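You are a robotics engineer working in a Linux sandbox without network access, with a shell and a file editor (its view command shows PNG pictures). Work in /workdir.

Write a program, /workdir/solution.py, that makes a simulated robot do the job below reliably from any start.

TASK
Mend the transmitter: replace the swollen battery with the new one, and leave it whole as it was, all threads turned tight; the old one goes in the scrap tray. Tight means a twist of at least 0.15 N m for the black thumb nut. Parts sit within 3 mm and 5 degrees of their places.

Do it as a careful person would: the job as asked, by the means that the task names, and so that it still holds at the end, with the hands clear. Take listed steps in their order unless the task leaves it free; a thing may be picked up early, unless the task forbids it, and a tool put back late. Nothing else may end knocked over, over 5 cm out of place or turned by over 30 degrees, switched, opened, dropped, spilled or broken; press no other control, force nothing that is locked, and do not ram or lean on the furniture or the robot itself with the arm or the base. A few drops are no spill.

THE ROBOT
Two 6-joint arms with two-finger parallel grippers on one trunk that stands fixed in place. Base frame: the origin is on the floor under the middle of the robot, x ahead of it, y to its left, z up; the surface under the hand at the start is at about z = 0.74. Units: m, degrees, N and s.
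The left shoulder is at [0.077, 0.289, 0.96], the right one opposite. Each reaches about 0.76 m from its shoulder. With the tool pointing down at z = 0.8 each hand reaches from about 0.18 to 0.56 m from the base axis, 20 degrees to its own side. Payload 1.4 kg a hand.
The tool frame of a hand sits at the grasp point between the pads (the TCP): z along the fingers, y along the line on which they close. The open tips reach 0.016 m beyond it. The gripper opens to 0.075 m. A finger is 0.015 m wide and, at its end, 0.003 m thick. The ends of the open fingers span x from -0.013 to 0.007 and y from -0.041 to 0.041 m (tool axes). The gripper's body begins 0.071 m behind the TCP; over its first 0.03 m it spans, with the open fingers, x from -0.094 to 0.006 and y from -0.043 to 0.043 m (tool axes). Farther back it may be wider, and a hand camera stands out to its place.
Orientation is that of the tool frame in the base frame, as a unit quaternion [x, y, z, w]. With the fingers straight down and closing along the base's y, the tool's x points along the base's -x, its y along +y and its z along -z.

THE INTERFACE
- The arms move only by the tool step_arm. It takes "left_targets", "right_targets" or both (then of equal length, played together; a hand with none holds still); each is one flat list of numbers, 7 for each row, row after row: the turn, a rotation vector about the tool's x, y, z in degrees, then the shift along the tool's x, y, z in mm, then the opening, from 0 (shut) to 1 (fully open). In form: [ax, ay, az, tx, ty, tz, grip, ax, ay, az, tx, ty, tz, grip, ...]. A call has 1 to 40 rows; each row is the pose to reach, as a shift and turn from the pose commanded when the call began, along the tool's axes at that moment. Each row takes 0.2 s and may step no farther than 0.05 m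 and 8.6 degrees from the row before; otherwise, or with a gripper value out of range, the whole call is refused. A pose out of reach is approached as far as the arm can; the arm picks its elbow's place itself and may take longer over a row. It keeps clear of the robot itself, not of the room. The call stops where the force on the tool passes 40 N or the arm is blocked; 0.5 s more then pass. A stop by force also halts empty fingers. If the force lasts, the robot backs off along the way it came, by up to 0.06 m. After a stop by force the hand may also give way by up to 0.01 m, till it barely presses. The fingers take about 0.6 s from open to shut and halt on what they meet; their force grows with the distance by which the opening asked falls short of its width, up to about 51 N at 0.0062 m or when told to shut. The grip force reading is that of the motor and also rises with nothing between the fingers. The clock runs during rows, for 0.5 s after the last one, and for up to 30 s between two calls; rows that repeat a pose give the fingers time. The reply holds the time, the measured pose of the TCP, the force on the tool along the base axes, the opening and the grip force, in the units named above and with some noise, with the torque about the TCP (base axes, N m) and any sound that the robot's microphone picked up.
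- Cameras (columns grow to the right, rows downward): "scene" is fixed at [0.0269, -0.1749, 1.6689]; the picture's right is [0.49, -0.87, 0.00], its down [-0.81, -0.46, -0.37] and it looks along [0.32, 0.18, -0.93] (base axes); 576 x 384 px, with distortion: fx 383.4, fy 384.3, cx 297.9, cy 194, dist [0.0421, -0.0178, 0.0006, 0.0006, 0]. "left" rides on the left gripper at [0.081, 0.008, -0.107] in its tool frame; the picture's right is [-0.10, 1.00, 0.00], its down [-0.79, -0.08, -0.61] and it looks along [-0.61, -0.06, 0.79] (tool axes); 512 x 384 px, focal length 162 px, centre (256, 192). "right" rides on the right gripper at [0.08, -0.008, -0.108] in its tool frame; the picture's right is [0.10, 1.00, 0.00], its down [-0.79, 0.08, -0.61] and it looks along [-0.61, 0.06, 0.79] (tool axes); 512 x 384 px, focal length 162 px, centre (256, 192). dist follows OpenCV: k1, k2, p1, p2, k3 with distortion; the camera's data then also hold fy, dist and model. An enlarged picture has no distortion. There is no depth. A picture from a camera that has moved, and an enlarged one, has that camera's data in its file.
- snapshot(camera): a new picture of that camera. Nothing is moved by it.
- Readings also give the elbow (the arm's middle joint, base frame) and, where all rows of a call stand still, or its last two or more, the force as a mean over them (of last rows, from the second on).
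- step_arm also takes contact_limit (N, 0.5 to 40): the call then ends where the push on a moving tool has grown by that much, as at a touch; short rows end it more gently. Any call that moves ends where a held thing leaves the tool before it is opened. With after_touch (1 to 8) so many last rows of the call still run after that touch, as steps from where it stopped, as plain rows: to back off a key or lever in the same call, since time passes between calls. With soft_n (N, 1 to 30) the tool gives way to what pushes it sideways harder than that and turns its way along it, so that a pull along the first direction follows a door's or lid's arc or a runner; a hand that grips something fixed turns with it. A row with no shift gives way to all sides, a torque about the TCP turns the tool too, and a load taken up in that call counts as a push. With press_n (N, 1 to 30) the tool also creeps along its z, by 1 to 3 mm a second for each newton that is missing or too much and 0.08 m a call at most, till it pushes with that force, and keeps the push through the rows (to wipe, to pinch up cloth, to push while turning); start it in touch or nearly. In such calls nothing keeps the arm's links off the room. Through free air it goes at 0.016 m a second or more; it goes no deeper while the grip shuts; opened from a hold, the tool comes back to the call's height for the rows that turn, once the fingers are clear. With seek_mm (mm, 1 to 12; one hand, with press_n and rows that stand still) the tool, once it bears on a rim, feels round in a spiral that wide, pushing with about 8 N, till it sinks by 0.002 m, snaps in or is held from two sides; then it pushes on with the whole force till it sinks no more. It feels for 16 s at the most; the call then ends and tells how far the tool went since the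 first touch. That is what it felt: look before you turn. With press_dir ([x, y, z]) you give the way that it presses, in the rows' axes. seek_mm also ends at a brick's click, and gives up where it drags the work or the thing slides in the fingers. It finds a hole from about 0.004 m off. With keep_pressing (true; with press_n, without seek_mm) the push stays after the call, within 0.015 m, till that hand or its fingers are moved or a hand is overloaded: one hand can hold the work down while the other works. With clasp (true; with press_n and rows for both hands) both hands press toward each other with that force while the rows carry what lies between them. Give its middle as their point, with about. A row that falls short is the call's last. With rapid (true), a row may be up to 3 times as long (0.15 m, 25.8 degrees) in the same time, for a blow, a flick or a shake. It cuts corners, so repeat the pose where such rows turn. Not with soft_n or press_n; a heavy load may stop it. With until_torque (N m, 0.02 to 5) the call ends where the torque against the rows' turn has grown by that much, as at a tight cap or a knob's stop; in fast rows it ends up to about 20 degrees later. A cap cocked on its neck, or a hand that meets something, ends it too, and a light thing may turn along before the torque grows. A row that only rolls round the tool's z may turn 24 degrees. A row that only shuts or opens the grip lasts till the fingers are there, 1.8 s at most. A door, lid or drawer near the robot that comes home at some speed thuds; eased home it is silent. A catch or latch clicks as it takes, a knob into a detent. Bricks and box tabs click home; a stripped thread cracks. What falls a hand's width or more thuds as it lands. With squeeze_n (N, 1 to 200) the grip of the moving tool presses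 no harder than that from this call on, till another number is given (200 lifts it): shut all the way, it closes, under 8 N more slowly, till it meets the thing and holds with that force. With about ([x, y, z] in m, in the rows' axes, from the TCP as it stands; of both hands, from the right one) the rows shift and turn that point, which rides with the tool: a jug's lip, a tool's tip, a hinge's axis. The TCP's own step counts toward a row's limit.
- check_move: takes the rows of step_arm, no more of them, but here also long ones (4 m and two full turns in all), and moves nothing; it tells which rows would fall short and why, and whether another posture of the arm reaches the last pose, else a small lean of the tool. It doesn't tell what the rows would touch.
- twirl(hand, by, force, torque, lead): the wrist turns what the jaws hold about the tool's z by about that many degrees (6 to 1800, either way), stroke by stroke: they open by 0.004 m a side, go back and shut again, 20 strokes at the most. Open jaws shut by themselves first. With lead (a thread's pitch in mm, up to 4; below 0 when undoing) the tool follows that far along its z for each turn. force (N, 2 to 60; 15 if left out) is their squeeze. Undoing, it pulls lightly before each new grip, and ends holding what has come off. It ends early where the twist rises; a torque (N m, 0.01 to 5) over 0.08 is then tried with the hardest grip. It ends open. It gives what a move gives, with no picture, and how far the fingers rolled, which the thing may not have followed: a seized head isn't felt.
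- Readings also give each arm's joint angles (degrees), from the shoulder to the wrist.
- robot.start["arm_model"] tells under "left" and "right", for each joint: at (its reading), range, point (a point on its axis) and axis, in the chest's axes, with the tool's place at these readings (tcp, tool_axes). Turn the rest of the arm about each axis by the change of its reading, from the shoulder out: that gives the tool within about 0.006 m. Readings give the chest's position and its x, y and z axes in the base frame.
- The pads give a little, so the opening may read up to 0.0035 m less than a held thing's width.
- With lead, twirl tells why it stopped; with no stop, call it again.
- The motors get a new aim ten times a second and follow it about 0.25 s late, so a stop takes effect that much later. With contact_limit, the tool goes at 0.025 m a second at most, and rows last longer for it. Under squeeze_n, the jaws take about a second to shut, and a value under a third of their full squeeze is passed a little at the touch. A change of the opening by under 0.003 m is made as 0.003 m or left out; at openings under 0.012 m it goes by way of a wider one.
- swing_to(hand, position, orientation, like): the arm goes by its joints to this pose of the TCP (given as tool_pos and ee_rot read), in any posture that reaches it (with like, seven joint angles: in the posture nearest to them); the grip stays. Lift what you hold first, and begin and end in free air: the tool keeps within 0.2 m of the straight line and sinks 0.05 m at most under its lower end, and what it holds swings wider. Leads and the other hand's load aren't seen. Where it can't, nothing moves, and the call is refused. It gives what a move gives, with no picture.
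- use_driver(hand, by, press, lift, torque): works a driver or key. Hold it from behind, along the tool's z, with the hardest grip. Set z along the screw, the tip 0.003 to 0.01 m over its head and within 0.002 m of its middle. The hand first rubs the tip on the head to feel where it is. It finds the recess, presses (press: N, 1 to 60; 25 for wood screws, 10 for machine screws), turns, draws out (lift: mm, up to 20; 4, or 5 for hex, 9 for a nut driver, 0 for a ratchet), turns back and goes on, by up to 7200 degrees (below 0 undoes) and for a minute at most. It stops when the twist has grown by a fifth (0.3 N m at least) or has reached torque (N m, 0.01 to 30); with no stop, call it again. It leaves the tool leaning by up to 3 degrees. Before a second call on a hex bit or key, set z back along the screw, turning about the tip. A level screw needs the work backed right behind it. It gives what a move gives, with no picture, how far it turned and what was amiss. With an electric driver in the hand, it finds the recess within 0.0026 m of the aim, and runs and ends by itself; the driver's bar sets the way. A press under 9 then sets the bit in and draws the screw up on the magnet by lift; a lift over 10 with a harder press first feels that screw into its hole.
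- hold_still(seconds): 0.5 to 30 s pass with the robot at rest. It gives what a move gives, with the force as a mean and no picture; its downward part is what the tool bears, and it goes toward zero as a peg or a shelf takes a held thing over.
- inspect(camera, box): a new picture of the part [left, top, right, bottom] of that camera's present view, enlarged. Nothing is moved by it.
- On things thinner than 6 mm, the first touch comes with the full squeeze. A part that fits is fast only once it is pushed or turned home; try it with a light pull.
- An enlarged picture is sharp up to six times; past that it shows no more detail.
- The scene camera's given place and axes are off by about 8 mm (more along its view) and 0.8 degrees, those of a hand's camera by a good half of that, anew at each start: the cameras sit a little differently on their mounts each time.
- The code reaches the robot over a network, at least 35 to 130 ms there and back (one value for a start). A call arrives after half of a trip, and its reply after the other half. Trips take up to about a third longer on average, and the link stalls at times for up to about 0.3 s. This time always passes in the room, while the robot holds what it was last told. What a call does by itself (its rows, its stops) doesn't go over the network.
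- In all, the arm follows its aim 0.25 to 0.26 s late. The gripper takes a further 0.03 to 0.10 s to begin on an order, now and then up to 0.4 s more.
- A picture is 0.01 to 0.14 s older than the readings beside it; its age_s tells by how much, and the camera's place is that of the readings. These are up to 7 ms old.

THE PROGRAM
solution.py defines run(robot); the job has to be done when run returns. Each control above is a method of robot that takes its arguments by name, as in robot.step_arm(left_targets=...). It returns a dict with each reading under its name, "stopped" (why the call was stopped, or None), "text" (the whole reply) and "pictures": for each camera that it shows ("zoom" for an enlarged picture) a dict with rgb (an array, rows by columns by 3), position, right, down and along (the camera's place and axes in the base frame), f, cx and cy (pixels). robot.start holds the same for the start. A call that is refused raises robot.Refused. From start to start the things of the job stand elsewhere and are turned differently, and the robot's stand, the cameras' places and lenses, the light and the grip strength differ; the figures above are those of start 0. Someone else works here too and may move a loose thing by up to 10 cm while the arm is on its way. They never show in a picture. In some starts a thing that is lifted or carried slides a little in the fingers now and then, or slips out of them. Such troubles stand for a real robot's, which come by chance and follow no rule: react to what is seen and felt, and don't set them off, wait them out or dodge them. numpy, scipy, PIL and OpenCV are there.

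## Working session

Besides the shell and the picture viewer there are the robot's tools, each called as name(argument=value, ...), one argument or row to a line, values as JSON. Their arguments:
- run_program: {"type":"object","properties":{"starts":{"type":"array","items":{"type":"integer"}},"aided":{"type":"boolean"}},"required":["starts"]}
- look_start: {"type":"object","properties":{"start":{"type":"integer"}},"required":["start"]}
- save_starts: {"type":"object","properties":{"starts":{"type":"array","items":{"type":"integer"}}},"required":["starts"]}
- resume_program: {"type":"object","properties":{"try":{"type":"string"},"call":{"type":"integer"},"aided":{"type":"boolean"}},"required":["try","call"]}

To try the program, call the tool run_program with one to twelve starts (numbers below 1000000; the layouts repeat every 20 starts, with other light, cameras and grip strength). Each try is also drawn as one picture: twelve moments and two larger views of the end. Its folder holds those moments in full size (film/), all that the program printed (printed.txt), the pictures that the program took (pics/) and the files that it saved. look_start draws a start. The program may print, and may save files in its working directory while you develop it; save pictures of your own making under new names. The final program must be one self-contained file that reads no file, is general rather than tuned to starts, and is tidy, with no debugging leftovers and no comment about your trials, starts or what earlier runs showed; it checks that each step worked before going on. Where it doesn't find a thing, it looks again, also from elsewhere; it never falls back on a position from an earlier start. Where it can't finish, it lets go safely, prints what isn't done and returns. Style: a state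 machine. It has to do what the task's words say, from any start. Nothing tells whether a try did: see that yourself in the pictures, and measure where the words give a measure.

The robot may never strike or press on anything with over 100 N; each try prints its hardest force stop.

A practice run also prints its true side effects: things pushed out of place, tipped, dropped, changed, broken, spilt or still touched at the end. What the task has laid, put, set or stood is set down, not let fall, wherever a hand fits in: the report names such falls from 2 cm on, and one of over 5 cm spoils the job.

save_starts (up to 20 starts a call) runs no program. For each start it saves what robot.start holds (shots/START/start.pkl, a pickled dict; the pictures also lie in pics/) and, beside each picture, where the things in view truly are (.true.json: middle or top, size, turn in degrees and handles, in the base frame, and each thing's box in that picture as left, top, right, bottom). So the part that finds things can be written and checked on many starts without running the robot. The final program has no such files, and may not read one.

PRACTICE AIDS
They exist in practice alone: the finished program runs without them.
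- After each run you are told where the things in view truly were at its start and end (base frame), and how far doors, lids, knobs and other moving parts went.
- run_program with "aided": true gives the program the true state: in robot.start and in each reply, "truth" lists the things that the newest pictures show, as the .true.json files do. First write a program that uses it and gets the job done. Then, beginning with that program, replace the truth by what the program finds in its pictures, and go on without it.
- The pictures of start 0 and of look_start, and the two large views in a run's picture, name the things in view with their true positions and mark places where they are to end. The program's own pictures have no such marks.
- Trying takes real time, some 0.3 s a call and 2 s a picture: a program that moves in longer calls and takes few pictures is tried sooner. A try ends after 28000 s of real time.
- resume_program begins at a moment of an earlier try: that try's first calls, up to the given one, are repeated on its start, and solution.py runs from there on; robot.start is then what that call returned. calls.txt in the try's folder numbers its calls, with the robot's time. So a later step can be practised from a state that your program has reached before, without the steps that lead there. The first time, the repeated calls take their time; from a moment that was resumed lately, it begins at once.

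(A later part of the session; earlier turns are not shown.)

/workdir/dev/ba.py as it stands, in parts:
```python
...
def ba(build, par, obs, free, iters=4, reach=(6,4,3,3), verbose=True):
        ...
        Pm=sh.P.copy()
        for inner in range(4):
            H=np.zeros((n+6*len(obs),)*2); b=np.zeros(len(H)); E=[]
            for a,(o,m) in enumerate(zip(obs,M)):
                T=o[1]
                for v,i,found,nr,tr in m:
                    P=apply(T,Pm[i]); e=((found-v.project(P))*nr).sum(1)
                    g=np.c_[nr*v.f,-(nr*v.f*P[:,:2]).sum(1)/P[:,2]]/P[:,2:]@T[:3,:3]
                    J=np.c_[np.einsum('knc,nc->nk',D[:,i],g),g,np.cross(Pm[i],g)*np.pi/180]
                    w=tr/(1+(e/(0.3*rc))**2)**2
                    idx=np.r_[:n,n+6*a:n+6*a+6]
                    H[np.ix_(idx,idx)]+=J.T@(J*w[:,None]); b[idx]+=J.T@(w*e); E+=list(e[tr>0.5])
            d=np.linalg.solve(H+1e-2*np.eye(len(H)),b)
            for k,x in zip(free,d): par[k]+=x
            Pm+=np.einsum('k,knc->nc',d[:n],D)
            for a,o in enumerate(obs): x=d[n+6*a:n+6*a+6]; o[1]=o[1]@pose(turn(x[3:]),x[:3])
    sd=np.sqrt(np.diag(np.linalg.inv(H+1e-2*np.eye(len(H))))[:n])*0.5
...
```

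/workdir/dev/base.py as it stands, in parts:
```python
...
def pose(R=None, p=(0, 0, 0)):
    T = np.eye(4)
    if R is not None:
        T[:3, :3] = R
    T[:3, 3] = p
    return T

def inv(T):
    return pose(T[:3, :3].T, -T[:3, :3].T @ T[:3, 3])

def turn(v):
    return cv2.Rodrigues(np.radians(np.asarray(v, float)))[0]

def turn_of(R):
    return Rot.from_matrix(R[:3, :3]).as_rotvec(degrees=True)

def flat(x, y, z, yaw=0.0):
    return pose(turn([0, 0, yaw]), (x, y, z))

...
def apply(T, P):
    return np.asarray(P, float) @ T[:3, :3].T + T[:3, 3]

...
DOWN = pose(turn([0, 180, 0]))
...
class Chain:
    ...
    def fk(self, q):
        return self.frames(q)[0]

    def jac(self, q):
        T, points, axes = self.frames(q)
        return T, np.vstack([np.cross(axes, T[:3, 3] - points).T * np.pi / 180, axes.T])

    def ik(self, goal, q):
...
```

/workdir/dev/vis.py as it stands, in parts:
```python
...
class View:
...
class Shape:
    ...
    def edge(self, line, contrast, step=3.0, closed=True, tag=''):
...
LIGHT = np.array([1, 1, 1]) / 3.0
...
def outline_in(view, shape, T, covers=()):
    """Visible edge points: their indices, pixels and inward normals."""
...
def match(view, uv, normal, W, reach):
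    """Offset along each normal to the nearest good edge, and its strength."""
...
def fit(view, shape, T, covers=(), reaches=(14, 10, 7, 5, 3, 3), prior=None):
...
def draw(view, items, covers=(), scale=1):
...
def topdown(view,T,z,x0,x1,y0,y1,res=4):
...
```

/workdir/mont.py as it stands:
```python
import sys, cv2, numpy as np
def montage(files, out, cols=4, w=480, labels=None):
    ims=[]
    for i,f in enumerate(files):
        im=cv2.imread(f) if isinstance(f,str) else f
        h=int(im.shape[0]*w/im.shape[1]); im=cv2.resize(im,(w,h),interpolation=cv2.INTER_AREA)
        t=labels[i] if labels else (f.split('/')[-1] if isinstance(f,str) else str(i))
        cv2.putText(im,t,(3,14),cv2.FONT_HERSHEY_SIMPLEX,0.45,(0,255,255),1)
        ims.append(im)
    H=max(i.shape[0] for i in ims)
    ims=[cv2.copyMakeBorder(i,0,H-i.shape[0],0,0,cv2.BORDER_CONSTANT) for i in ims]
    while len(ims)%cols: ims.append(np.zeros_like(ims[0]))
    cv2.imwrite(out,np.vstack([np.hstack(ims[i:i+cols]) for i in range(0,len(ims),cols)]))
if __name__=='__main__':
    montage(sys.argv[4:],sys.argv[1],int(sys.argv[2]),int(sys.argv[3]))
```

run_program(
  starts=[0,1,2,3,4,5],
)

```text
start 0: the program ran to its end; ended at 12 s after 13 calls; force stops 0; side effects: none; picture: runs/005_start0/film.png
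truly, at the start (base frame, m): transmitter housing middle [0.392, 0.073, 0.766], turned -52.0 degrees; screen board middle [0.362, 0.05, 0.774], turned -52.0 degrees; orange key pad middle [0.337, 0.03, 0.776], turned -52.0 degrees; white face plate middle [0.362, 0.05, 0.785], turned -52.0 degrees; new battery middle [0.463, -0.201, 0.749], turned 60.0 degrees; black thumb nut middle [0.293, 0.074, 0.786], turned -52.0 degrees; black thumb nut middle [0.369, -0.024, 0.786], turned -52.0 degrees; blue stick knob middle [0.339, 0.105, 0.79], turned -52.0 degrees; blue stick knob middle [0.411, 0.014, 0.79], turned -52.0 degrees; scrap top [0.285, -0.22, 0.744], turned -90.0 degrees; scrap tray middle [0.285, -0.22, 0.754], turned -90.0 degrees; leaflet middle [0.682, 0.009, 0.873], turned -95.0 degrees
truly, at the end (base frame, m): transmitter housing middle [0.392, 0.073, 0.766], turned -52.0 degrees; screen board middle [0.362, 0.05, 0.774], turned -52.0 degrees; orange key pad middle [0.337, 0.03, 0.776], turned -52.0 degrees; white face plate middle [0.362, 0.05, 0.785], turned -52.0 degrees; new battery middle [0.463, -0.201, 0.749], turned 60.0 degrees; black thumb nut middle [0.293, 0.074, 0.786], turned -52.0 degrees; black thumb nut middle [0.369, -0.024, 0.786], turned -52.0 degrees; blue stick knob middle [0.339, 0.105, 0.79], turned -52.0 degrees; blue stick knob middle [0.411, 0.014, 0.79], turned -52.0 degrees; scrap top [0.285, -0.22, 0.744], turned -90.0 degrees; scrap tray middle [0.285, -0.22, 0.754], turned -90.0 degrees; leaflet middle [0.682, 0.009, 0.873], turned -95.0 degrees
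[31.99386756 44.52404181 70.18977461 65.2825561  89.99943971 32.01332108]
[ 27.05143096  21.22656551 103.44898136  30.88648065  50.96062237
 -54.19424752]

start 1: the program ran to its end; ended at 4 s after 9 calls; force stops 0; side effects: none; picture: runs/005_start1/film.png
truly, at the start (base frame, m): transmitter housing middle [0.367, 0.253, 0.766], turned -129.0 degrees; screen board middle [0.338, 0.276, 0.774], turned -129.0 degrees; orange key pad middle [0.313, 0.296, 0.776], turned -129.0 degrees; white face plate middle [0.338, 0.276, 0.785], turned -129.0 degrees; new battery middle [0.474, -0.048, 0.749], turned 171.0 degrees; black thumb nut middle [0.346, 0.35, 0.786], turned -129.0 degrees; black thumb nut middle [0.268, 0.253, 0.786], turned -129.0 degrees; blue stick knob middle [0.387, 0.311, 0.79], turned -129.0 degrees; blue stick knob middle [0.314, 0.221, 0.79], turned -129.0 degrees; scrap top [0.335, -0.22, 0.744], turned -90.0 degrees; scrap tray middle [0.335, -0.22, 0.754], turned -90.0 degrees
truly, at the end (base frame, m): transmitter housing middle [0.367, 0.253, 0.766], turned -129.0 degrees; screen board middle [0.338, 0.276, 0.774], turned -129.0 degrees; orange key pad middle [0.313, 0.296, 0.776], turned -129.0 degrees; white face plate middle [0.338, 0.276, 0.785], turned -129.0 degrees; new battery middle [0.474, -0.048, 0.749], turned 171.0 degrees; black thumb nut middle [0.346, 0.35, 0.786], turned -129.0 degrees; black thumb nut middle [0.268, 0.253, 0.786], turned -129.0 degrees; blue stick knob middle [0.387, 0.311, 0.79], turned -129.0 degrees; blue stick knob middle [0.314, 0.221, 0.79], turned -129.0 degrees; scrap top [0.335, -0.22, 0.744], turned -90.0 degrees; scrap tray middle [0.335, -0.22, 0.754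], turned -90.0 degrees

start 2: the program ran to its end; ended at 4 s after 9 calls; force stops 0; side effects: none; picture: runs/005_start2/film.png
truly, at the start (base frame, m): transmitter housing middle [0.419, 0.285, 0.766], turned -118.0 degrees; screen board middle [0.386, 0.303, 0.774], turned -118.0 degrees; orange key pad middle [0.358, 0.317, 0.776], turned -118.0 degrees; white face plate middle [0.386, 0.303, 0.785], turned -118.0 degrees; new battery middle [0.497, 0.026, 0.749], turned -138.0 degrees; black thumb nut middle [0.38, 0.376, 0.786], turned -118.0 degrees; black thumb nut middle [0.322, 0.266, 0.786], turned -118.0 degrees; blue stick knob middle [0.427, 0.347, 0.79], turned -118.0 degrees; blue stick knob middle [0.374, 0.244, 0.79], turned -118.0 degrees; scrap top [0.464, -0.15, 0.744], turned 33.0 degrees; scrap tray middle [0.464, -0.15, 0.754], turned 33.0 degrees
truly, at the end (base frame, m): transmitter housing middle [0.419, 0.285, 0.766], turned -118.0 degrees; screen board middle [0.386, 0.303, 0.774], turned -118.0 degrees; orange key pad middle [0.358, 0.317, 0.776], turned -118.0 degrees; white face plate middle [0.386, 0.303, 0.785], turned -118.0 degrees; new battery middle [0.497, 0.026, 0.749], turned -138.0 degrees; black thumb nut middle [0.38, 0.376, 0.786], turned -118.0 degrees; black thumb nut middle [0.322, 0.266, 0.786], turned -118.0 degrees; blue stick knob middle [0.427, 0.347, 0.79], turned -118.0 degrees; blue stick knob middle [0.374, 0.244, 0.79], turned -118.0 degrees; scrap top [0.464, -0.15, 0.744], turned 33.0 degrees; scrap tray middle [0.464, -0.15, 0.754], turned 33.0 degrees

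start 3: the program ran to its end; ended at 4 s after 9 calls; force stops 0; side effects: none; picture: runs/005_start3/film.png
truly, at the start (base frame, m): transmitter housing middle [0.325, 0.171, 0.766], turned -134.0 degrees; screen board middle [0.298, 0.197, 0.774], turned -134.0 degrees; orange key pad middle [0.275, 0.219, 0.776], turned -134.0 degrees; white face plate middle [0.298, 0.197, 0.785], turned -134.0 degrees; new battery middle [0.597, -0.078, 0.749], turned -121.0 degrees; black thumb nut middle [0.313, 0.27, 0.786], turned -134.0 degrees; black thumb nut middle [0.226, 0.181, 0.786], turned -134.0 degrees; blue stick knob middle [0.35, 0.228, 0.79], turned -134.0 degrees; blue stick knob middle [0.269, 0.144, 0.79], turned -134.0 degrees; scrap top [0.285, -0.17, 0.744], turned -90.0 degrees; scrap tray middle [0.285, -0.17, 0.754], turned -90.0 degrees; leaflet middle [0.63, 0.213, 0.873], turned -85.0 degrees
truly, at the end (base frame, m): transmitter housing middle [0.325, 0.171, 0.766], turned -134.0 degrees; screen board middle [0.298, 0.197, 0.774], turned -134.0 degrees; orange key pad middle [0.275, 0.219, 0.776], turned -134.0 degrees; white face plate middle [0.298, 0.197, 0.785], turned -134.0 degrees; new battery middle [0.597, -0.078, 0.749], turned -121.0 degrees; black thumb nut middle [0.313, 0.27, 0.786], turned -134.0 degrees; black thumb nut middle [0.226, 0.181, 0.786], turned -134.0 degrees; blue stick knob middle [0.35, 0.228, 0.79], turned -134.0 degrees; blue stick knob middle [0.269, 0.144, 0.79], turned -134.0 degrees; scrap top [0.285, -0.17, 0.744], turned -90.0 degrees; scrap tray middle [0.285, -0.17, 0.754], turned -90.0 degrees; leaflet middle [0.63, 0.213, 0.873], turned -85.0 degrees

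start 4: the program ran to its end; ended at 4 s after 9 calls; force stops 0; side effects: none; picture: runs/005_start4/film.png
truly, at the start (base frame, m): transmitter housing middle [0.498, 0.125, 0.766], turned -130.0 degrees; screen board middle [0.469, 0.149, 0.774], turned -130.0 degrees; orange key pad middle [0.445, 0.17, 0.776], turned -130.0 degrees; white face plate middle [0.469, 0.149, 0.785], turned -130.0 degrees; new battery middle [0.546, -0.11, 0.749], turned -69.0 degrees; black thumb nut middle [0.479, 0.222, 0.786], turned -130.0 degrees; black thumb nut middle [0.398, 0.128, 0.786], turned -130.0 degrees; blue stick knob middle [0.519, 0.183, 0.79], turned -130.0 degrees; blue stick knob middle [0.444, 0.095, 0.79], turned -130.0 degrees; scrap top [0.385, -0.27, 0.744], turned -90.0 degrees; scrap tray middle [0.385, -0.27, 0.754], turned -90.0 degrees
truly, at the end (base frame, m): transmitter housing middle [0.498, 0.125, 0.766], turned -130.0 degrees; screen board middle [0.469, 0.149, 0.774], turned -130.0 degrees; orange key pad middle [0.445, 0.17, 0.776], turned -130.0 degrees; white face plate middle [0.469, 0.149, 0.785], turned -130.0 degrees; new battery middle [0.546, -0.11, 0.749], turned -69.0 degrees; black thumb nut middle [0.479, 0.222, 0.786], turned -130.0 degrees; black thumb nut middle [0.398, 0.128, 0.786], turned -130.0 degrees; blue stick knob middle [0.519, 0.183, 0.79], turned -130.0 degrees; blue stick knob middle [0.444, 0.095, 0.79], turned -130.0 degrees; scrap top [0.385, -0.27, 0.744], turned -90.0 degrees; scrap tray middle [0.385, -0.27, 0.754], turned -90.0 degrees

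start 5: the program ran to its end; ended at 4 s after 9 calls; force stops 0; side effects: none; picture: runs/005_start5/film.png
truly, at the start (base frame, m): transmitter housing middle [0.52, 0.254, 0.766], turned -134.0 degrees; screen board middle [0.493, 0.28, 0.774], turned -134.0 degrees; orange key pad middle [0.47, 0.302, 0.776], turned -134.0 degrees; white face plate middle [0.493, 0.28, 0.785], turned -134.0 degrees; new battery middle [0.552, -0.16, 0.749], turned 168.0 degrees; black thumb nut middle [0.507, 0.352, 0.786], turned -134.0 degrees; black thumb nut middle [0.421, 0.264, 0.786], turned -134.0 degrees; blue stick knob middle [0.545, 0.31, 0.79], turned -134.0 degrees; blue stick knob middle [0.464, 0.227, 0.79], turned -134.0 degrees; scrap top [0.351, -0.043, 0.744], turned 54.0 degrees; scrap tray middle [0.351, -0.043, 0.754], turned 54.0 degrees
truly, at the end (base frame, m): transmitter housing middle [0.52, 0.254, 0.766], turned -134.0 degrees; screen board middle [0.493, 0.28, 0.774], turned -134.0 degrees; orange key pad middle [0.47, 0.302, 0.776], turned -134.0 degrees; white face plate middle [0.493, 0.28, 0.785], turned -134.0 degrees; new battery middle [0.552, -0.16, 0.749], turned 168.0 degrees; black thumb nut middle [0.507, 0.352, 0.786], turned -134.0 degrees; black thumb nut middle [0.421, 0.264, 0.786], turned -134.0 degrees; blue stick knob middle [0.545, 0.31, 0.79], turned -134.0 degrees; blue stick knob middle [0.464, 0.227, 0.79], turned -134.0 degrees; scrap top [0.351, -0.043, 0.744], turned 54.0 degrees; scrap tray middle [0.351, -0.043, 0.754], turned 54.0 degrees
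```

```bash
cd /workdir; cat runs/005_start0/printed.txt; python3 mont.py m.png 4 400 runs/005_start0/pics/*zoom.png runs/005_start1/pics/00[23]*zoom.png  runs/005_start2/pics/00[23]*zoom.png
```

```text
[31.99386756 44.52404181 70.18977461 65.2825561  89.99943971 32.01332108]
[ 27.05143096  21.22656551 103.44898136  30.88648065  50.96062237
 -54.19424752]
```

View /workdir/m.png

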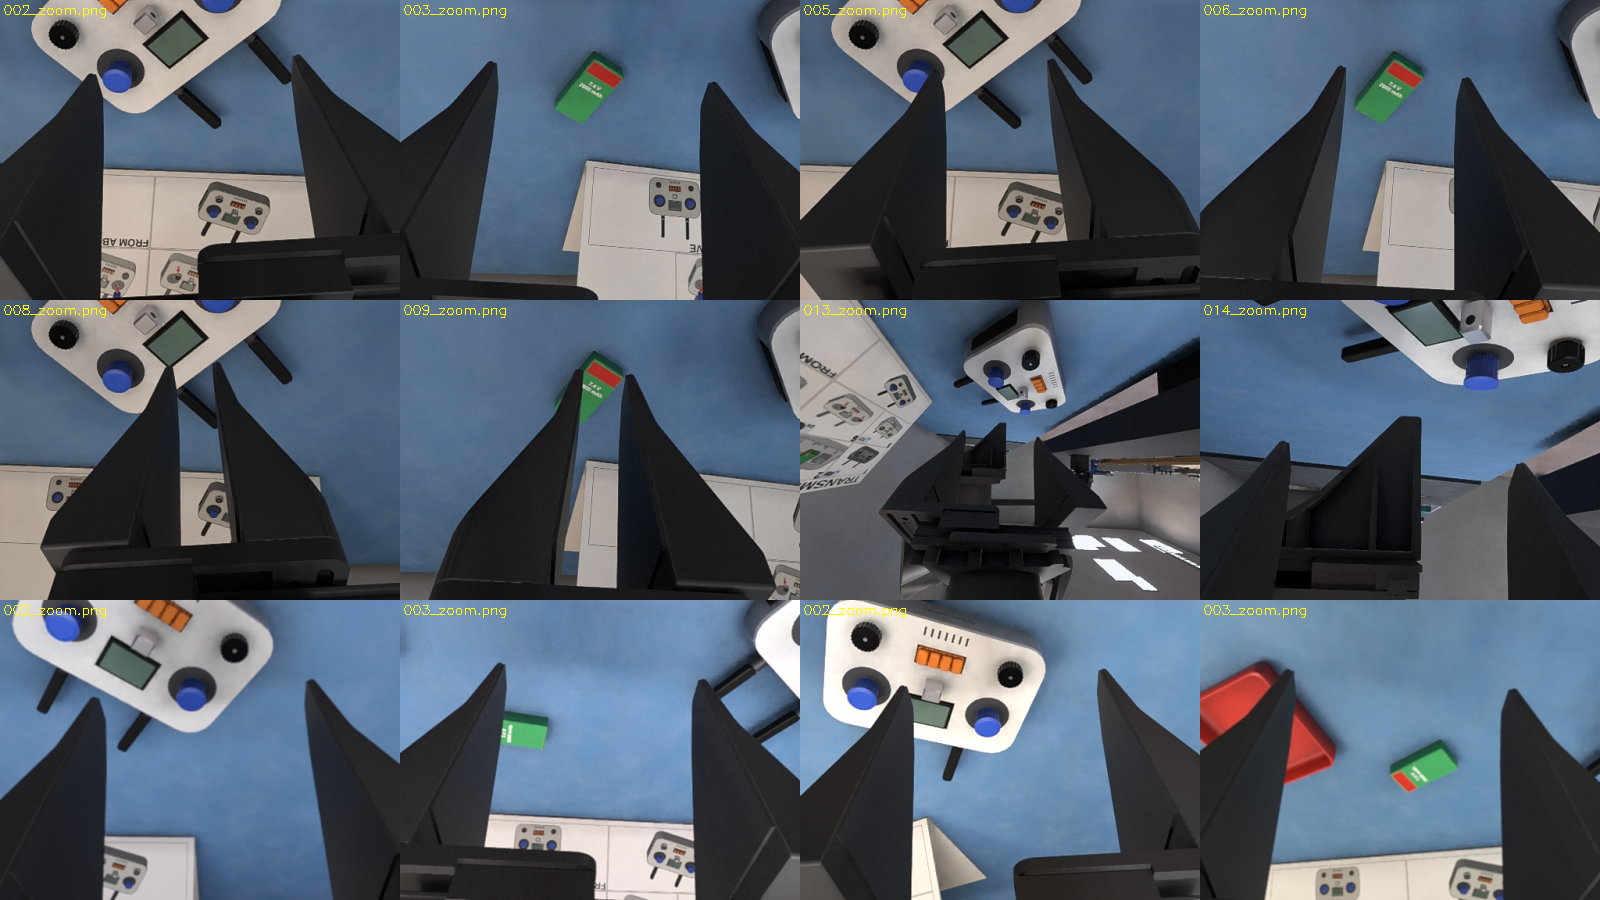

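```bash
cd /workdir/dev; cat > t4.py <<'EOF'
from ba import *
L=pickle.load(open('../runs/005_start0/log.pkl','rb'))['log']
e=L[-1]; v=View(e['pic'])
# plane: tool x (horizontal), tool z (vertical)
T=inv(v.told)@e['other']@pose(np.array([[1,0,0],[0,0,-1],[0,1,0]]))
im=topdown(v,T,0,-110,30,-90,30,5); im=(255*(im/255.)**0.5).astype(np.uint8)
L=pickle.load(open('../runs/005_start3/log.pkl','rb'))['log']
e=L[0]; v=View(e['pic']); 
b=(255*(v.rgb[...,::-1]/255.)**0.5).astype(np.uint8); b=cv2.resize(b,(800,600))
cv2.imwrite('../m.png',np.hstack([im,b]))
EOF
python3 t4.py
```

```text
(no output)
```

View /workdir/m.png

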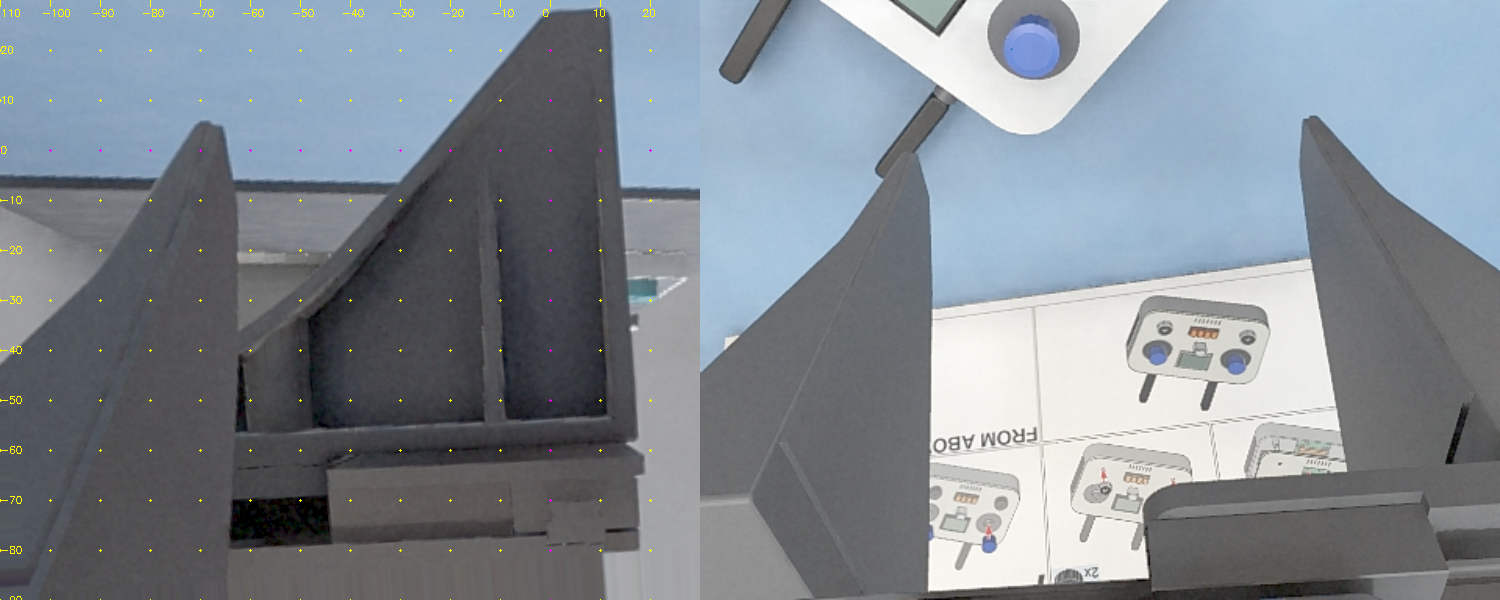

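```bash
cd /workdir/dev; cat > t5.py <<'EOF'
from ba import *
import ba as B
def build(p,w):
    s=Shape()
    for g in (-1,1):
        line=np.array([[p['bx'],0,-22],[p['tx'],0,16],[6.5,0,16],[6.5,p['t0'],16],[6.5,p['t1'],p['z1']],[6.5,p['t2'],-35]])
        line[:,1]=g*(w/2+p['gap']+line[:,1])
        s.edge(line[::g],-LIGHT,1.5,closed=False,tag=f'f{g}')
    return s
par=dict(bx=-38,tx=-6.5,t0=2.5,t1=9,z1=-10,t2=22,gap=0)
obs=[]
for st in range(6):
    L=pickle.load(open(f'../runs/005_start{st}/log.pkl','rb'))['log']
    for side in ('left','right'):
        E=[e for e in L if e['side']==side and e['tag']=='f']
        vs=[(View(e['pic']),1000*e['w']) for e in E]
        T0=inv(vs[0][0].told)@E[0]['read']
        sh=build(par,vs[0][1])
        T,q=fit(vs[0][0],sh,T0,reaches=(30,20,14,10,7,5,3),prior=(T0,np.array([.1,.1,.1,300,300,300])))
        obs.append([vs,T,T0,st,side])
free=list(par); n=len(free)
for it,rc in enumerate((12,8,6,4,3,3,3)):
    H=np.zeros((n+6*len(obs),)*2); b=np.zeros(len(H)); E=[]
    for a,o in enumerate(obs):
        T=o[1]; idx=np.r_[:n,n+6*a:n+6*a+6]
        for v,w in o[0]:
            sh=build(par,w); D=np.array([(build({**par,k:par[k]+.01},w).P-sh.P)/.01 for k in free])
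            i,uv,nr=outline_in(v,sh,T); e,st=match(v,uv,nr,sh.W[i],rc); P=apply(T,sh.P[i])
            g=np.c_[nr*v.f,-(nr*v.f*P[:,:2]).sum(1)/P[:,2]]/P[:,2:]@T[:3,:3]
            J=np.c_[np.einsum('knc,nc->nk',D[:,i],g),g,np.cross(sh.P[i],g)*np.pi/180]
            w=(st/5).clip(0,1)**2/(1+(e/(0.4*rc))**2)**2
            H[np.ix_(idx,idx)]+=J.T@(J*w[:,None]); b[idx]+=J.T@(w*e); E+=list(e[st>3])
        Dp=inv(T)@o[2]; pw=np.array([.05,.05,.05,10,10,10]); k=idx[n:]
        H[k,k]+=pw; b[k]+=pw*np.r_[Dp[:3,3],turn_of(Dp)]
    d=np.linalg.solve(H+1e-2*np.eye(len(H)),b)
    for k,x in zip(free,d): par[k]+=x
    for a,o in enumerate(obs): x=d[n+6*a:n+6*a+6]; o[1]=o[1]@pose(turn(x[3:]),x[:3])
print(np.median(np.abs(E)),{k:round(x,2) for k,x in par.items()})
A=[]
for o in obs:
    D=inv(o[2])@o[1]; A.append(np.r_[D[:3,3],turn_of(D)]); 
    v,w=o[0][0]; T,q=fit(v,build(par,w),o[2],reaches=(30,20,14,10,7,5,3,3),prior=(o[2],np.array([.05,.05,.05,10,10,10])))
    print(o[3],o[4],A[-1],'single',(inv(o[1])@T)[:3,3],turn_of(inv(o[1])@T),round(q,2))
print(np.mean(A,0),np.std(A,0))
cv2.imwrite('../m.png',np.hstack([draw(v,[(build(par,w),obs[6][1])]) for v,w in obs[6][0]]))
EOF
python3 t5.py
```

```text
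1.1680611057473977 {'bx': np.float64(-40.87), 'tx': np.float64(-7.78), 't0': np.float64(3.09), 't1': np.float64(6.45), 'z1': np.float64(-8.57), 't2': np.float64(22.44), 'gap': np.float64(-0.17)}
0 left [-4.52 -1.01 -5.71 -0.19 -0.07  0.2 ] single [-3.21  0.97 10.16] [ 0.18  0.09 -0.21] 0.07
0 right [-3.22  2.4  -2.3  -0.11  0.07  0.22] single [ 2.18 -1.46 -1.93] [ 0.12 -0.05 -0.23] 0.1
1 left [-8.96  0.59 -2.18 -0.2   0.    0.24] single [ 0.62 -0.8   4.03] [ 0.16  0.   -0.23] 0.05
1 right [-0.47  5.51 -3.52  0.19 -0.07 -0.08] single [0.19 0.   0.1 ] [-0.13  0.08  0.04] 0.13
2 left [-3.15 -3.68 -4.37 -0.08 -0.   -0.17] single [-2.67  1.75 11.5 ] [0.08 0.03 0.13] 0.08
2 right [-3.94  1.85  2.89 -0.01 -0.03  0.14] single [ 1.01 -1.71 -0.64] [ 0.06  0.02 -0.16] 0.04
3 left [-0.87 -1.51 -3.28  0.03  0.12  0.27] single [-6.5  -1.61 21.24] [-0.06 -0.05 -0.31] 0.11
3 right [-1.88  0.54  8.34 -0.1  -0.03  0.04] single [-6.86  1.7  -3.58] [ 0.09  0.03 -0.  ] 0.1
4 left [1.6  0.29 3.1  0.07 0.07 0.07] single [-6.68 -1.24 -1.62] [-0.13 -0.07 -0.04] 0.09
4 right [ 4.04 -1.21 -8.41  0.21 -0.04 -0.2 ] single [ 0.85 -0.05 -1.26] [-0.18  0.05  0.15] 0.11
5 left [ 2.85  1.97 -0.91 -0.07 -0.19  0.06] single [-2.8  -2.6   0.55] [ 0.07  0.15 -0.08] 0.11
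5 right [ 2.17  5.13 -3.07 -0.07  0.04  0.23] single [-3.43 -1.76  9.23] [ 0.04 -0.01 -0.16] 0.08
[-1.36  0.91 -1.62 -0.03 -0.01  0.09] [3.54 2.56 4.3  0.13 0.08 0.16]
```

View /workdir/m.png

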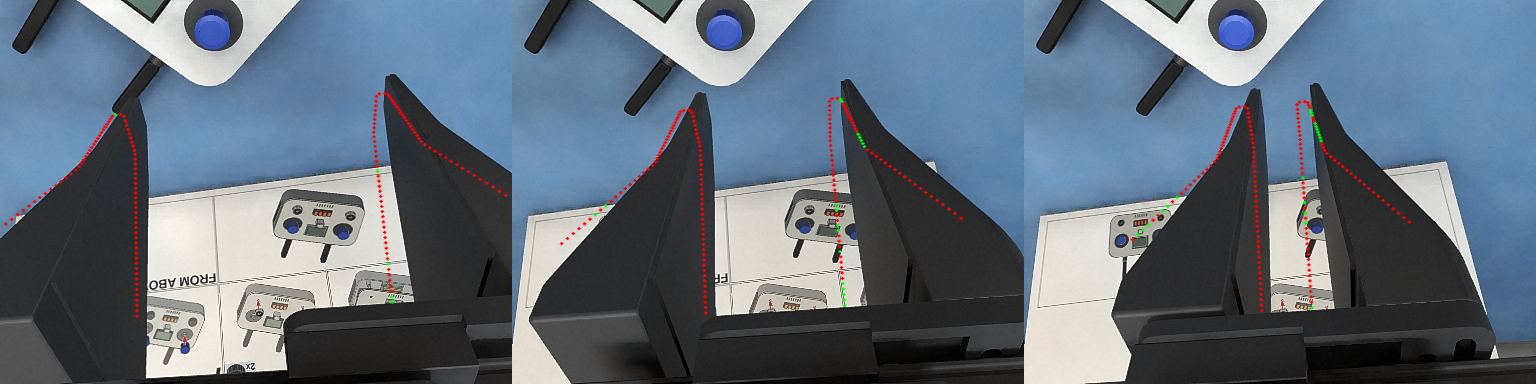

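```bash
cd /workdir/dev; sed -i 's/line\[::g\]/line[::-g]/' t5.py; python3 t5.py
```

```text
0.2208439381666495 {'bx': np.float64(-33.39), 'tx': np.float64(-6.74), 't0': np.float64(2.57), 't1': np.float64(7.45), 'z1': np.float64(-11.48), 't2': np.float64(17.23), 'gap': np.float64(0.19)}
0 left [ 4.77 -2.45  2.8  -0.04 -0.41 -0.36] single [-0.02  0.1   0.2 ] [0.06 0.08 0.19] 0.92
0 right [ 7.74  0.82 -8.33  0.15 -0.06  0.57] single [-0.01 -0.14  0.11] [-0.15  0.05 -0.27] 0.95
1 left [  0.64   0.26 -10.21  -0.64  -0.64  -0.3 ] single [-0.04  0.09  0.29] [0.13 0.2  0.21] 0.94
1 right [ 0.03  1.61  3.14  0.28 -0.13 -0.26] single [-0.01  0.05  0.24] [0.09 0.05 0.11] 0.9
2 left [-3.53  1.03  2.27  0.15 -0.43  0.21] single [-0.01 -0.09  0.18] [-0.16  0.07 -0.22] 0.97
2 right [  5.19  -1.12 -11.47   0.04  -0.05   0.21] single [-0.06  0.01  0.24] [0.02 0.08 0.03] 0.89
3 left [ 0.85  2.66  4.28  0.79 -0.41  0.18] single [ 0.04 -0.16  0.17] [-0.28  0.09 -0.34] 0.93
3 right [-4.87 -1.26 -1.9  -0.31 -0.37  0.01] single [0.02 0.07 0.16] [0.13 0.09 0.16] 0.94
4 left [-0.4   2.08 -8.34 -0.1  -0.58  0.01] single [ 0.03 -0.04  0.21] [-0.07  0.17 -0.08] 0.91
4 right [ 3.51  3.52 -3.84 -0.03 -0.06  0.07] single [0.   0.03 0.22] [0.07 0.06 0.08] 0.87
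5 left [ 2.48  7.75 -6.52 -0.06  0.22 -0.21] single [-0.    0.05  0.18] [ 0.08 -0.04  0.09] 0.95
5 right [ 3.17  0.65  1.04 -0.01 -0.44  0.07] single [-0.01  0.01  0.32] [0.06 0.16 0.04] 0.92
[ 1.63  1.3  -3.09  0.02 -0.28  0.02] [3.46 2.54 5.5  0.32 0.24 0.25]
```

View /workdir/m.png

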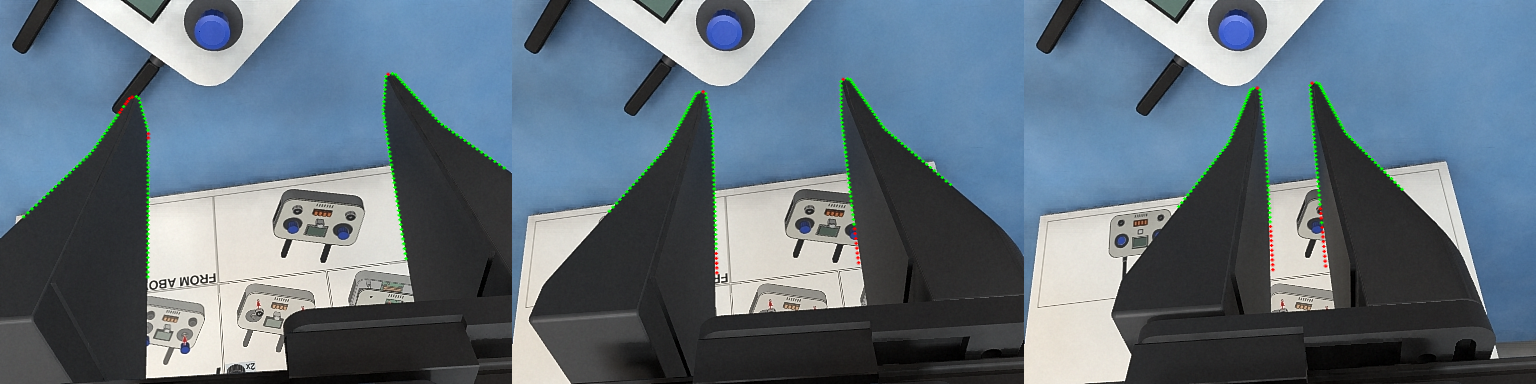

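```bash
cd /workdir/dev; cat > t6.py <<'EOF'
from ba import *
from scipy.optimize import least_squares
C=pickle.load(open('cal.pkl','rb'))
for st in (0,8):
    E=[c for c in C if c[0]==st]; ch=Chain(E[0][6],'left')
    for c in E: M=inv(c[2])@c[3]; print(M[:3,3],Rot.from_matrix(M[:3,:3]).as_euler('xyz',degrees=True), ch.ik(c[2],c[1])-c[1])
    M0=np.mean([inv(c[2])@c[3] for c in E],0); M0[:3,:3]=Rot.from_matrix(M0[:3,:3]).as_matrix()
    Q=[ch.ik(c[3]@inv(M0),c[1]) for c in E]
    def res(x,show=False):
        out=[]
        TX=E[0][5]@flat(x[6],x[7],x[8],x[9])
        for c,q in zip(E,Q):
            tool=ch.fk(q+x[:6]); M=pose(turn(x[13:16]),x[10:13])@M0
            meas=TX@inv(c[4])@inv(M)
            e=np.r_[meas[:3,3]-tool[:3,3],turn_of(meas@inv(tool))*3]; out+=list(e)
            if show: print(e[:3],e[3:]/3)
        return np.r_[out,x[:6]/3*.5,x[6:10]/.4*.5,x[10:13]/4*.5,x[13:]/.3*.5]
    r=least_squares(res,np.zeros(16)); print(r.x); res(r.x,True)
EOF
python3 t6.py
```

```text
[  81.19    7.49 -107.57] [-37.68   0.03  95.63] [ 0.04 -0.05  0.05 -0.02  0.03  0.03]
[  81.39    7.32 -107.37] [-37.79   0.09  95.54] [-0.06 -0.05  0.03  0.01 -0.1  -0.1 ]
[  81.27    7.37 -107.45] [-37.7    0.01  95.58] [ 0.06  0.02 -0.02  0.01  0.08  0.03]
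[  81.35    7.54 -107.37] [-37.73   0.04  95.67] [-0.01 -0.03 -0.03  0.04  0.02  0.06]
[  80.96    7.44 -107.48] [-37.76  -0.01  95.66] [ 0.01  0.09 -0.13  0.07 -0.03 -0.02]
[  80.36    7.38 -107.27] [-37.74  -0.05  95.64] [-0.01  0.07 -0.15  0.11  0.04  0.01]
[  80.1     7.51 -107.36] [-37.68  -0.06  95.58] [-0.02 -0.   -0.01  0.02 -0.03 -0.03]
[  81.5     7.98 -107.41] [-37.72   0.04  95.63] [-0.04 -0.05  0.02  0.02  0.05  0.05]
[  80.99    7.44 -107.52] [-37.63   0.02  95.58] [-0.   -0.01  0.06 -0.04  0.08  0.03]
[ 1.34 -3.54  4.12 -4.63  0.8   2.84  2.13  0.56  0.16 -0.61 -5.65  1.84  2.19  0.2   0.17 -0.05]
[-0.72 -0.16  0.8 ] [-0.09 -0.09 -0.24]
[1.15 1.23 0.35] [-0.09 -0.12  0.1 ]
[ 1.88 -0.71  2.8 ] [-0.15 -0.12 -0.16]
[-2.02  3.17 -3.12] [-0.01 -0.04  0.09]
[-0.56  0.25 -1.24] [ 0.12 -0.13  0.18]
[-1.39  0.14 -1.28] [ 0.1  -0.24  0.18]
[-1.24 -1.08 -1.05] [ 0.05 -0.31  0.2 ]
[ 1.36 -1.24  2.37] [-0.2  -0.09 -0.16]
[-1.19  0.5   0.13] [-0.17 -0.07 -0.18]
[  79.49    8.22 -107.91] [-37.84   0.11  95.78] [-0.07  0.   -0.01  0.03 -0.03  0.08]
[  79.82    8.34 -107.78] [-37.88   0.05  95.71] [-0.05  0.09 -0.1   0.08  0.01 -0.01]
[  79.22    7.96 -107.99] [-37.75   0.09  95.65] [ 0.02 -0.17  0.2  -0.1   0.03 -0.1 ]
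[  79.47    8.57 -107.76] [-37.91   0.05  95.71] [-0.04  0.1  -0.1   0.19 -0.01 -0.02]
[  79.73    8.56 -107.96] [-37.83   0.02  95.77] [-0.02  0.03 -0.08  0.06  0.1   0.01]
[  79.96    8.31 -108.09] [-37.6    0.09  95.74] [-0.07 -0.04  0.08 -0.   -0.09 -0.02]
[  80.37    7.68 -107.99] [-37.72   0.04  95.66] [-0.03 -0.    0.02 -0.02  0.05 -0.05]
[  79.43    7.5  -108.12] [-37.89   0.03  95.69] [-0.02 -0.02  0.06 -0.   -0.02 -0.05]
[  79.26    7.65 -107.95] [-37.78   0.08  95.77] [-0.12 -0.22  0.35 -0.22 -0.01 -0.05]
[ 0.19 -0.34  0.61 -0.63 -0.07 -2.8  -0.15 -0.19 -0.01 -0.39  1.33 -1.43 -0.81  0.32  0.3   0.03]
[0.53 0.52 0.07] [-0.05 -0.06  0.05]
[0.43 0.8  0.4 ] [-0.01  0.04  0.05]
[ 0.26 -1.37  0.14] [-0.13 -0.   -0.16]
[ 0.22  0.62 -0.34] [ 0.1  -0.08  0.02]
[-0.37 -0.94 -0.33] [-0.01  0.05 -0.12]
[ 0.13  0.34 -0.06] [0.07 0.01 0.13]
[-0.04  0.3   0.14] [ 0.06 -0.03  0.15]
[-0.88 -1.03 -0.15] [ 0.03  0.04 -0.26]
[0.04 0.54 0.16] [-0.02  0.02  0.14]
```

```bash
cd /workdir/dev; cat > t6.py <<'EOF'
from ba import *
from scipy.optimize import least_squares
C=pickle.load(open('cal.pkl','rb'))
for st in (0,8):
    E=[c for c in C if c[0]==st]; ch=Chain(E[0][6],'left')
    M0=np.mean([inv(c[2])@c[3] for c in E],0); M0[:3,:3]=Rot.from_matrix(M0[:3,:3]).as_matrix()
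    Q=[ch.ik(c[3]@inv(M0),c[1]) for c in E]
    def res(x,show=False):
        out=[]
        TX=E[0][5]@flat(x[6],x[7],x[8],x[9])
        for c,q in zip(E,Q):
            tool=ch.fk(q); R1=turn([0,0,-q[0]])
            tool=pose(turn(R1@x[3:6])@tool[:3,:3],tool[:3,3]+R1@x[:3]); M=pose(turn(x[13:16]),x[10:13])@M0
            meas=TX@inv(c[4])@inv(M)
            e=np.r_[meas[:3,3]-tool[:3,3],turn_of(meas@inv(tool))*3]; out+=list(e)
            if show: print(e[:3],e[3:]/3)
        return np.r_[out,x[:6]/3*.5,x[6:10]/.4*.5,x[10:13]/4*.5,x[13:]/.3*.5]
    r=least_squares(res,np.zeros(16)); print(r.x); res(r.x,True)
EOF
python3 t6.py
```

```text
[ 0.02 -7.4   0.61  0.79 -4.31  2.    0.1   0.28 -0.01 -0.15 -6.83  0.16 -2.28  0.09  0.32 -0.02]
[-0.9  -0.33  0.08] [-0.01 -0.02 -0.25]
[0.93 0.99 0.61] [-0.06 -0.03  0.12]
[0.39 0.88 0.57] [-0.07 -0.06 -0.17]
[-0.3   0.51 -0.02] [0.06 0.04 0.1 ]
[-0.35 -0.25 -1.75] [ 0.11 -0.02  0.18]
[-0.55 -0.13 -1.56] [ 0.02 -0.01  0.17]
[ 0.13 -0.91 -0.72] [0.04 0.02 0.18]
[ 1.04 -0.88  2.78] [ 0.03  0.03 -0.16]
[-0.84 -0.02  0.01] [-0.12  0.01 -0.17]
[ 0.07 -1.58  0.91 -0.06 -0.32 -2.96 -0.06 -0.18 -0.02 -0.36  1.35  0.64  0.45  0.32  0.27  0.04]
[0.7  0.46 0.08] [-0.03 -0.07  0.05]
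[0.34 0.83 0.44] [0.   0.04 0.05]
[ 0.03 -1.26  0.13] [-0.17  0.01 -0.16]
[ 0.26  0.53 -0.18] [ 0.12 -0.09  0.02]
[-0.37 -0.82 -0.48] [-0.03  0.07 -0.12]
[ 0.15  0.44 -0.21] [0.05 0.01 0.13]
[-0.13  0.4   0.03] [ 0.05 -0.06  0.15]
[-1.23 -0.97 -0.12] [-0.02  0.04 -0.26]
[0.54 0.34 0.34] [0.04 0.01 0.13]
```

```bash
cd /workdir/dev; cat > t7.py <<'EOF'
from ba import *
for s in (0,8):
    L=pickle.load(open(f'../runs/004_start{s}/log.pkl','rb'))
    ch=Chain(L['start'],'left')
    E=[e for e in L['log'] if isinstance(e['tag'],tuple)]
    X=[];Y=[]
    for e in E:
        T,J=ch.jac(e['q']); tau=J[:3].T@np.array(e['F'])*180/np.pi/1000+J[3:].T@np.array(e['M'])
        X.append(e['qc']-e['q']); Y.append(tau)
    X=np.array(X);Y=np.array(Y)
    for j in range(6):
        p=np.polyfit(X[:,j],Y[:,j],1); print(s,j,'kp Nm/rad',round(-p[0]*57.3,1),'zero',round(-p[1]/p[0],2),'res',np.std(Y[:,j]-np.polyval(p,X[:,j])).round(2))
# reach map
S=pickle.load(open('../shots/0/start.pkl','rb'))
for side in ('left',):
    ch=Chain(S,side); print(ch.limits.tolist())
    for z in (760,800,860,900):
        for yaw in (0,45,90,135):
            ok=[]
            for r in range(100,700,5):
                T=flat(60+r,300,z,yaw)@DOWN; q=ch.ik(T,np.array([0,30,80,60,90,yaw]))
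                if q is not None and (q[:5]>ch.limits[:5,0]+2).all() and (q[:5]<ch.limits[:5,1]-2).all(): ok.append(r)
            print(z,yaw,min(ok),max(ok),end=' | ')
        print()
    for r in (400,450,480,500,520): print(r,ch.ik(flat(60+r,300,800,0)@DOWN,np.array([0,30,80,60,90,0])))
    for tilt in (10,20,30,45):
        ok=[]
        for r in range(100,800,5):
            T=flat(60+r,300,760,0)@pose(turn([0,-tilt,0]))@DOWN; q=ch.ik(T,np.array([0,30,80,60,90,0]))
            if q is not None and (q[:5]>ch.limits[:5,0]+2).all() and (q[:5]<ch.limits[:5,1]-2).all(): ok.append(r)
        print('tilt',tilt,min(ok),max(ok))
import json
for i in range(20):
    T={}
    for c in ('scene','left','right'):
        for t in json.load(open(f'../shots/{i}/pics/000_{c}.true.json'))['things']: T[t['name']]=t
    P=T['white face plate']; TX=flat(P['centre'][0]*1000,P['centre'][1]*1000,740,P['yaw'])
    pts=apply(TX,[[0,0,0],[-58,16,0],[58,16,0],[-62,-40,0],[62,-40,0]])[:,:2]
    d=lambda p,y:np.linalg.norm(np.array(p)-[60,y],axis=-1).round()
    b=np.array(T['new battery']['centre'][:2])*1000; t=np.array(T['scrap tray']['centre'][:2])*1000
    az=np.degrees(np.arctan2(pts[0,1]-300,pts[0,0]-60)); azr=np.degrees(np.arctan2(pts[0,1]+300,pts[0,0]-60))
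    print(i,'L',d(pts,300),'relyaw',round(P['yaw']+90-az),'R',d(pts[0],-300),round(P['yaw']+90-azr),'batt',d(b,300),d(b,-300),'tray',d(t,300),d(t,-300))
EOF
python3 t7.py
```

```text
0 0 kp Nm/rad 19.6 zero -0.12 res 0.16
0 1 kp Nm/rad 6.2 zero -0.82 res 0.23
0 2 kp Nm/rad 48.2 zero 0.71 res 0.42
0 3 kp Nm/rad 15.4 zero -1.37 res 0.29
0 4 kp Nm/rad 0.5 zero -0.51 res 0.08
0 5 kp Nm/rad 4.8 zero 0.3 res 0.03
8 0 kp Nm/rad 5.2 zero 0.32 res 0.16
8 1 kp Nm/rad -1.6 zero -2.94 res 0.25
8 2 kp Nm/rad 34.5 zero -0.2 res 0.45
8 3 kp Nm/rad 11.5 zero -0.36 res 0.3
8 4 kp Nm/rad 6.1 zero -0.4 res 0.08
8 5 kp Nm/rad 1.9 zero 0.44 res 0.04
[[-148.0, 173.0], [-88.0, 118.0], [2.0, 175.0], [-88.0, 88.0], [2.0, 178.0], [-118.0, 118.0]]
760 0 100 490 | 760 45 100 500 | 760 90 100 530 | 760 135 135 565 | 
800 0 100 485 | 800 45 100 495 | 800 90 100 525 | 800 135 100 560 | 
860 0 100 465 | 860 45 100 480 | 860 90 100 510 | 860 135 100 540 | 
900 0 100 450 | 900 45 100 460 | 900 90 100 490 | 900 135 100 520 | 
400 [-0.01 46.81 80.4  52.78 90.    0.01]
450 [-0.01 59.49 56.56 63.94 90.    0.  ]
480 [-0.02 72.43 31.19 76.38 90.    0.  ]
500 None
520 None
tilt 10 105 530
tilt 20 150 575
tilt 30 195 615
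tilt 45 255 675
0 L [392. 340. 452. 324. 447.] relyaw 78 R 462.0 -11 batt 643.0 415.0 tray 567.0 239.0
1 L [279. 327. 266. 290. 213.] relyaw -34 R 640.0 -103 batt 541.0 485.0 tray 588.0 286.0
2 L [326. 370. 318. 329. 264.] relyaw -29 R 685.0 -90 batt 516.0 545.0 tray 605.0 431.0
3 L [259. 299. 261. 254. 205.] relyaw -21 R 551.0 -108 batt 657.0 581.0 tray 521.0 260.0
4 L [436. 473. 436. 425. 380.] relyaw -20 R 607.0 -88 batt 636.0 522.0 tray 656.0 326.0
5 L [433. 485. 411. 450. 363.] relyaw -41 R 724.0 -97 batt 674.0 512.0 tray 450.0 388.0
6 L [468. 497. 478. 445. 421.] relyaw -10 R 617.0 -76 batt 631.0 540.0 tray 641.0 383.0
7 L [360. 409. 345. 370. 294.] relyaw -35 R 715.0 -92 batt 435.0 549.0 tray 572.0 466.0
8 L [378. 372. 420. 317. 376.] relyaw 26 R 592.0 -47 batt 638.0 406.0 tray 476.0 391.0
9 L [465. 461. 505. 406. 458.] relyaw 23 R 530.0 -51 batt 272.0 591.0 tray 545.0 304.0
10 L [371. 311. 423. 328. 442.] relyaw 106 R 458.0 14 batt 602.0 511.0 tray 567.0 239.0
11 L [403. 410. 436. 354. 385.] relyaw 13 R 595.0 -58 batt 503.0 442.0 tray 588.0 286.0
12 L [314. 342. 327. 290. 272.] relyaw -8 R 594.0 -84 batt 487.0 483.0 tray 521.0 260.0
13 L [301. 302. 340. 246. 294.] relyaw 20 R 539.0 -66 batt 524.0 509.0 tray 406.0 326.0
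14 L [426. 481. 397. 451. 353.] relyaw -48 R 744.0 -102 batt 652.0 674.0 tray 491.0 488.0
15 L [390. 365. 443. 318. 411.] relyaw 44 R 451.0 -46 batt 777.0 577.0 tray 633.0 277.0
16 L [443. 388. 503. 379. 503.] relyaw 84 R 547.0 10 batt 569.0 478.0 tray 613.0 335.0
17 L [308. 333. 325. 280. 270.] relyaw -4 R 680.0 -66 batt 263.0 449.0 tray 518.0 514.0
18 L [298. 344. 288. 304. 234.] relyaw -31 R 687.0 -91 batt 258.0 440.0 tray 476.0 288.0
19 L [525. 467. 583. 465. 589.] relyaw 90 R 580.0 25 batt 622.0 481.0 tray 682.0 376.0
```

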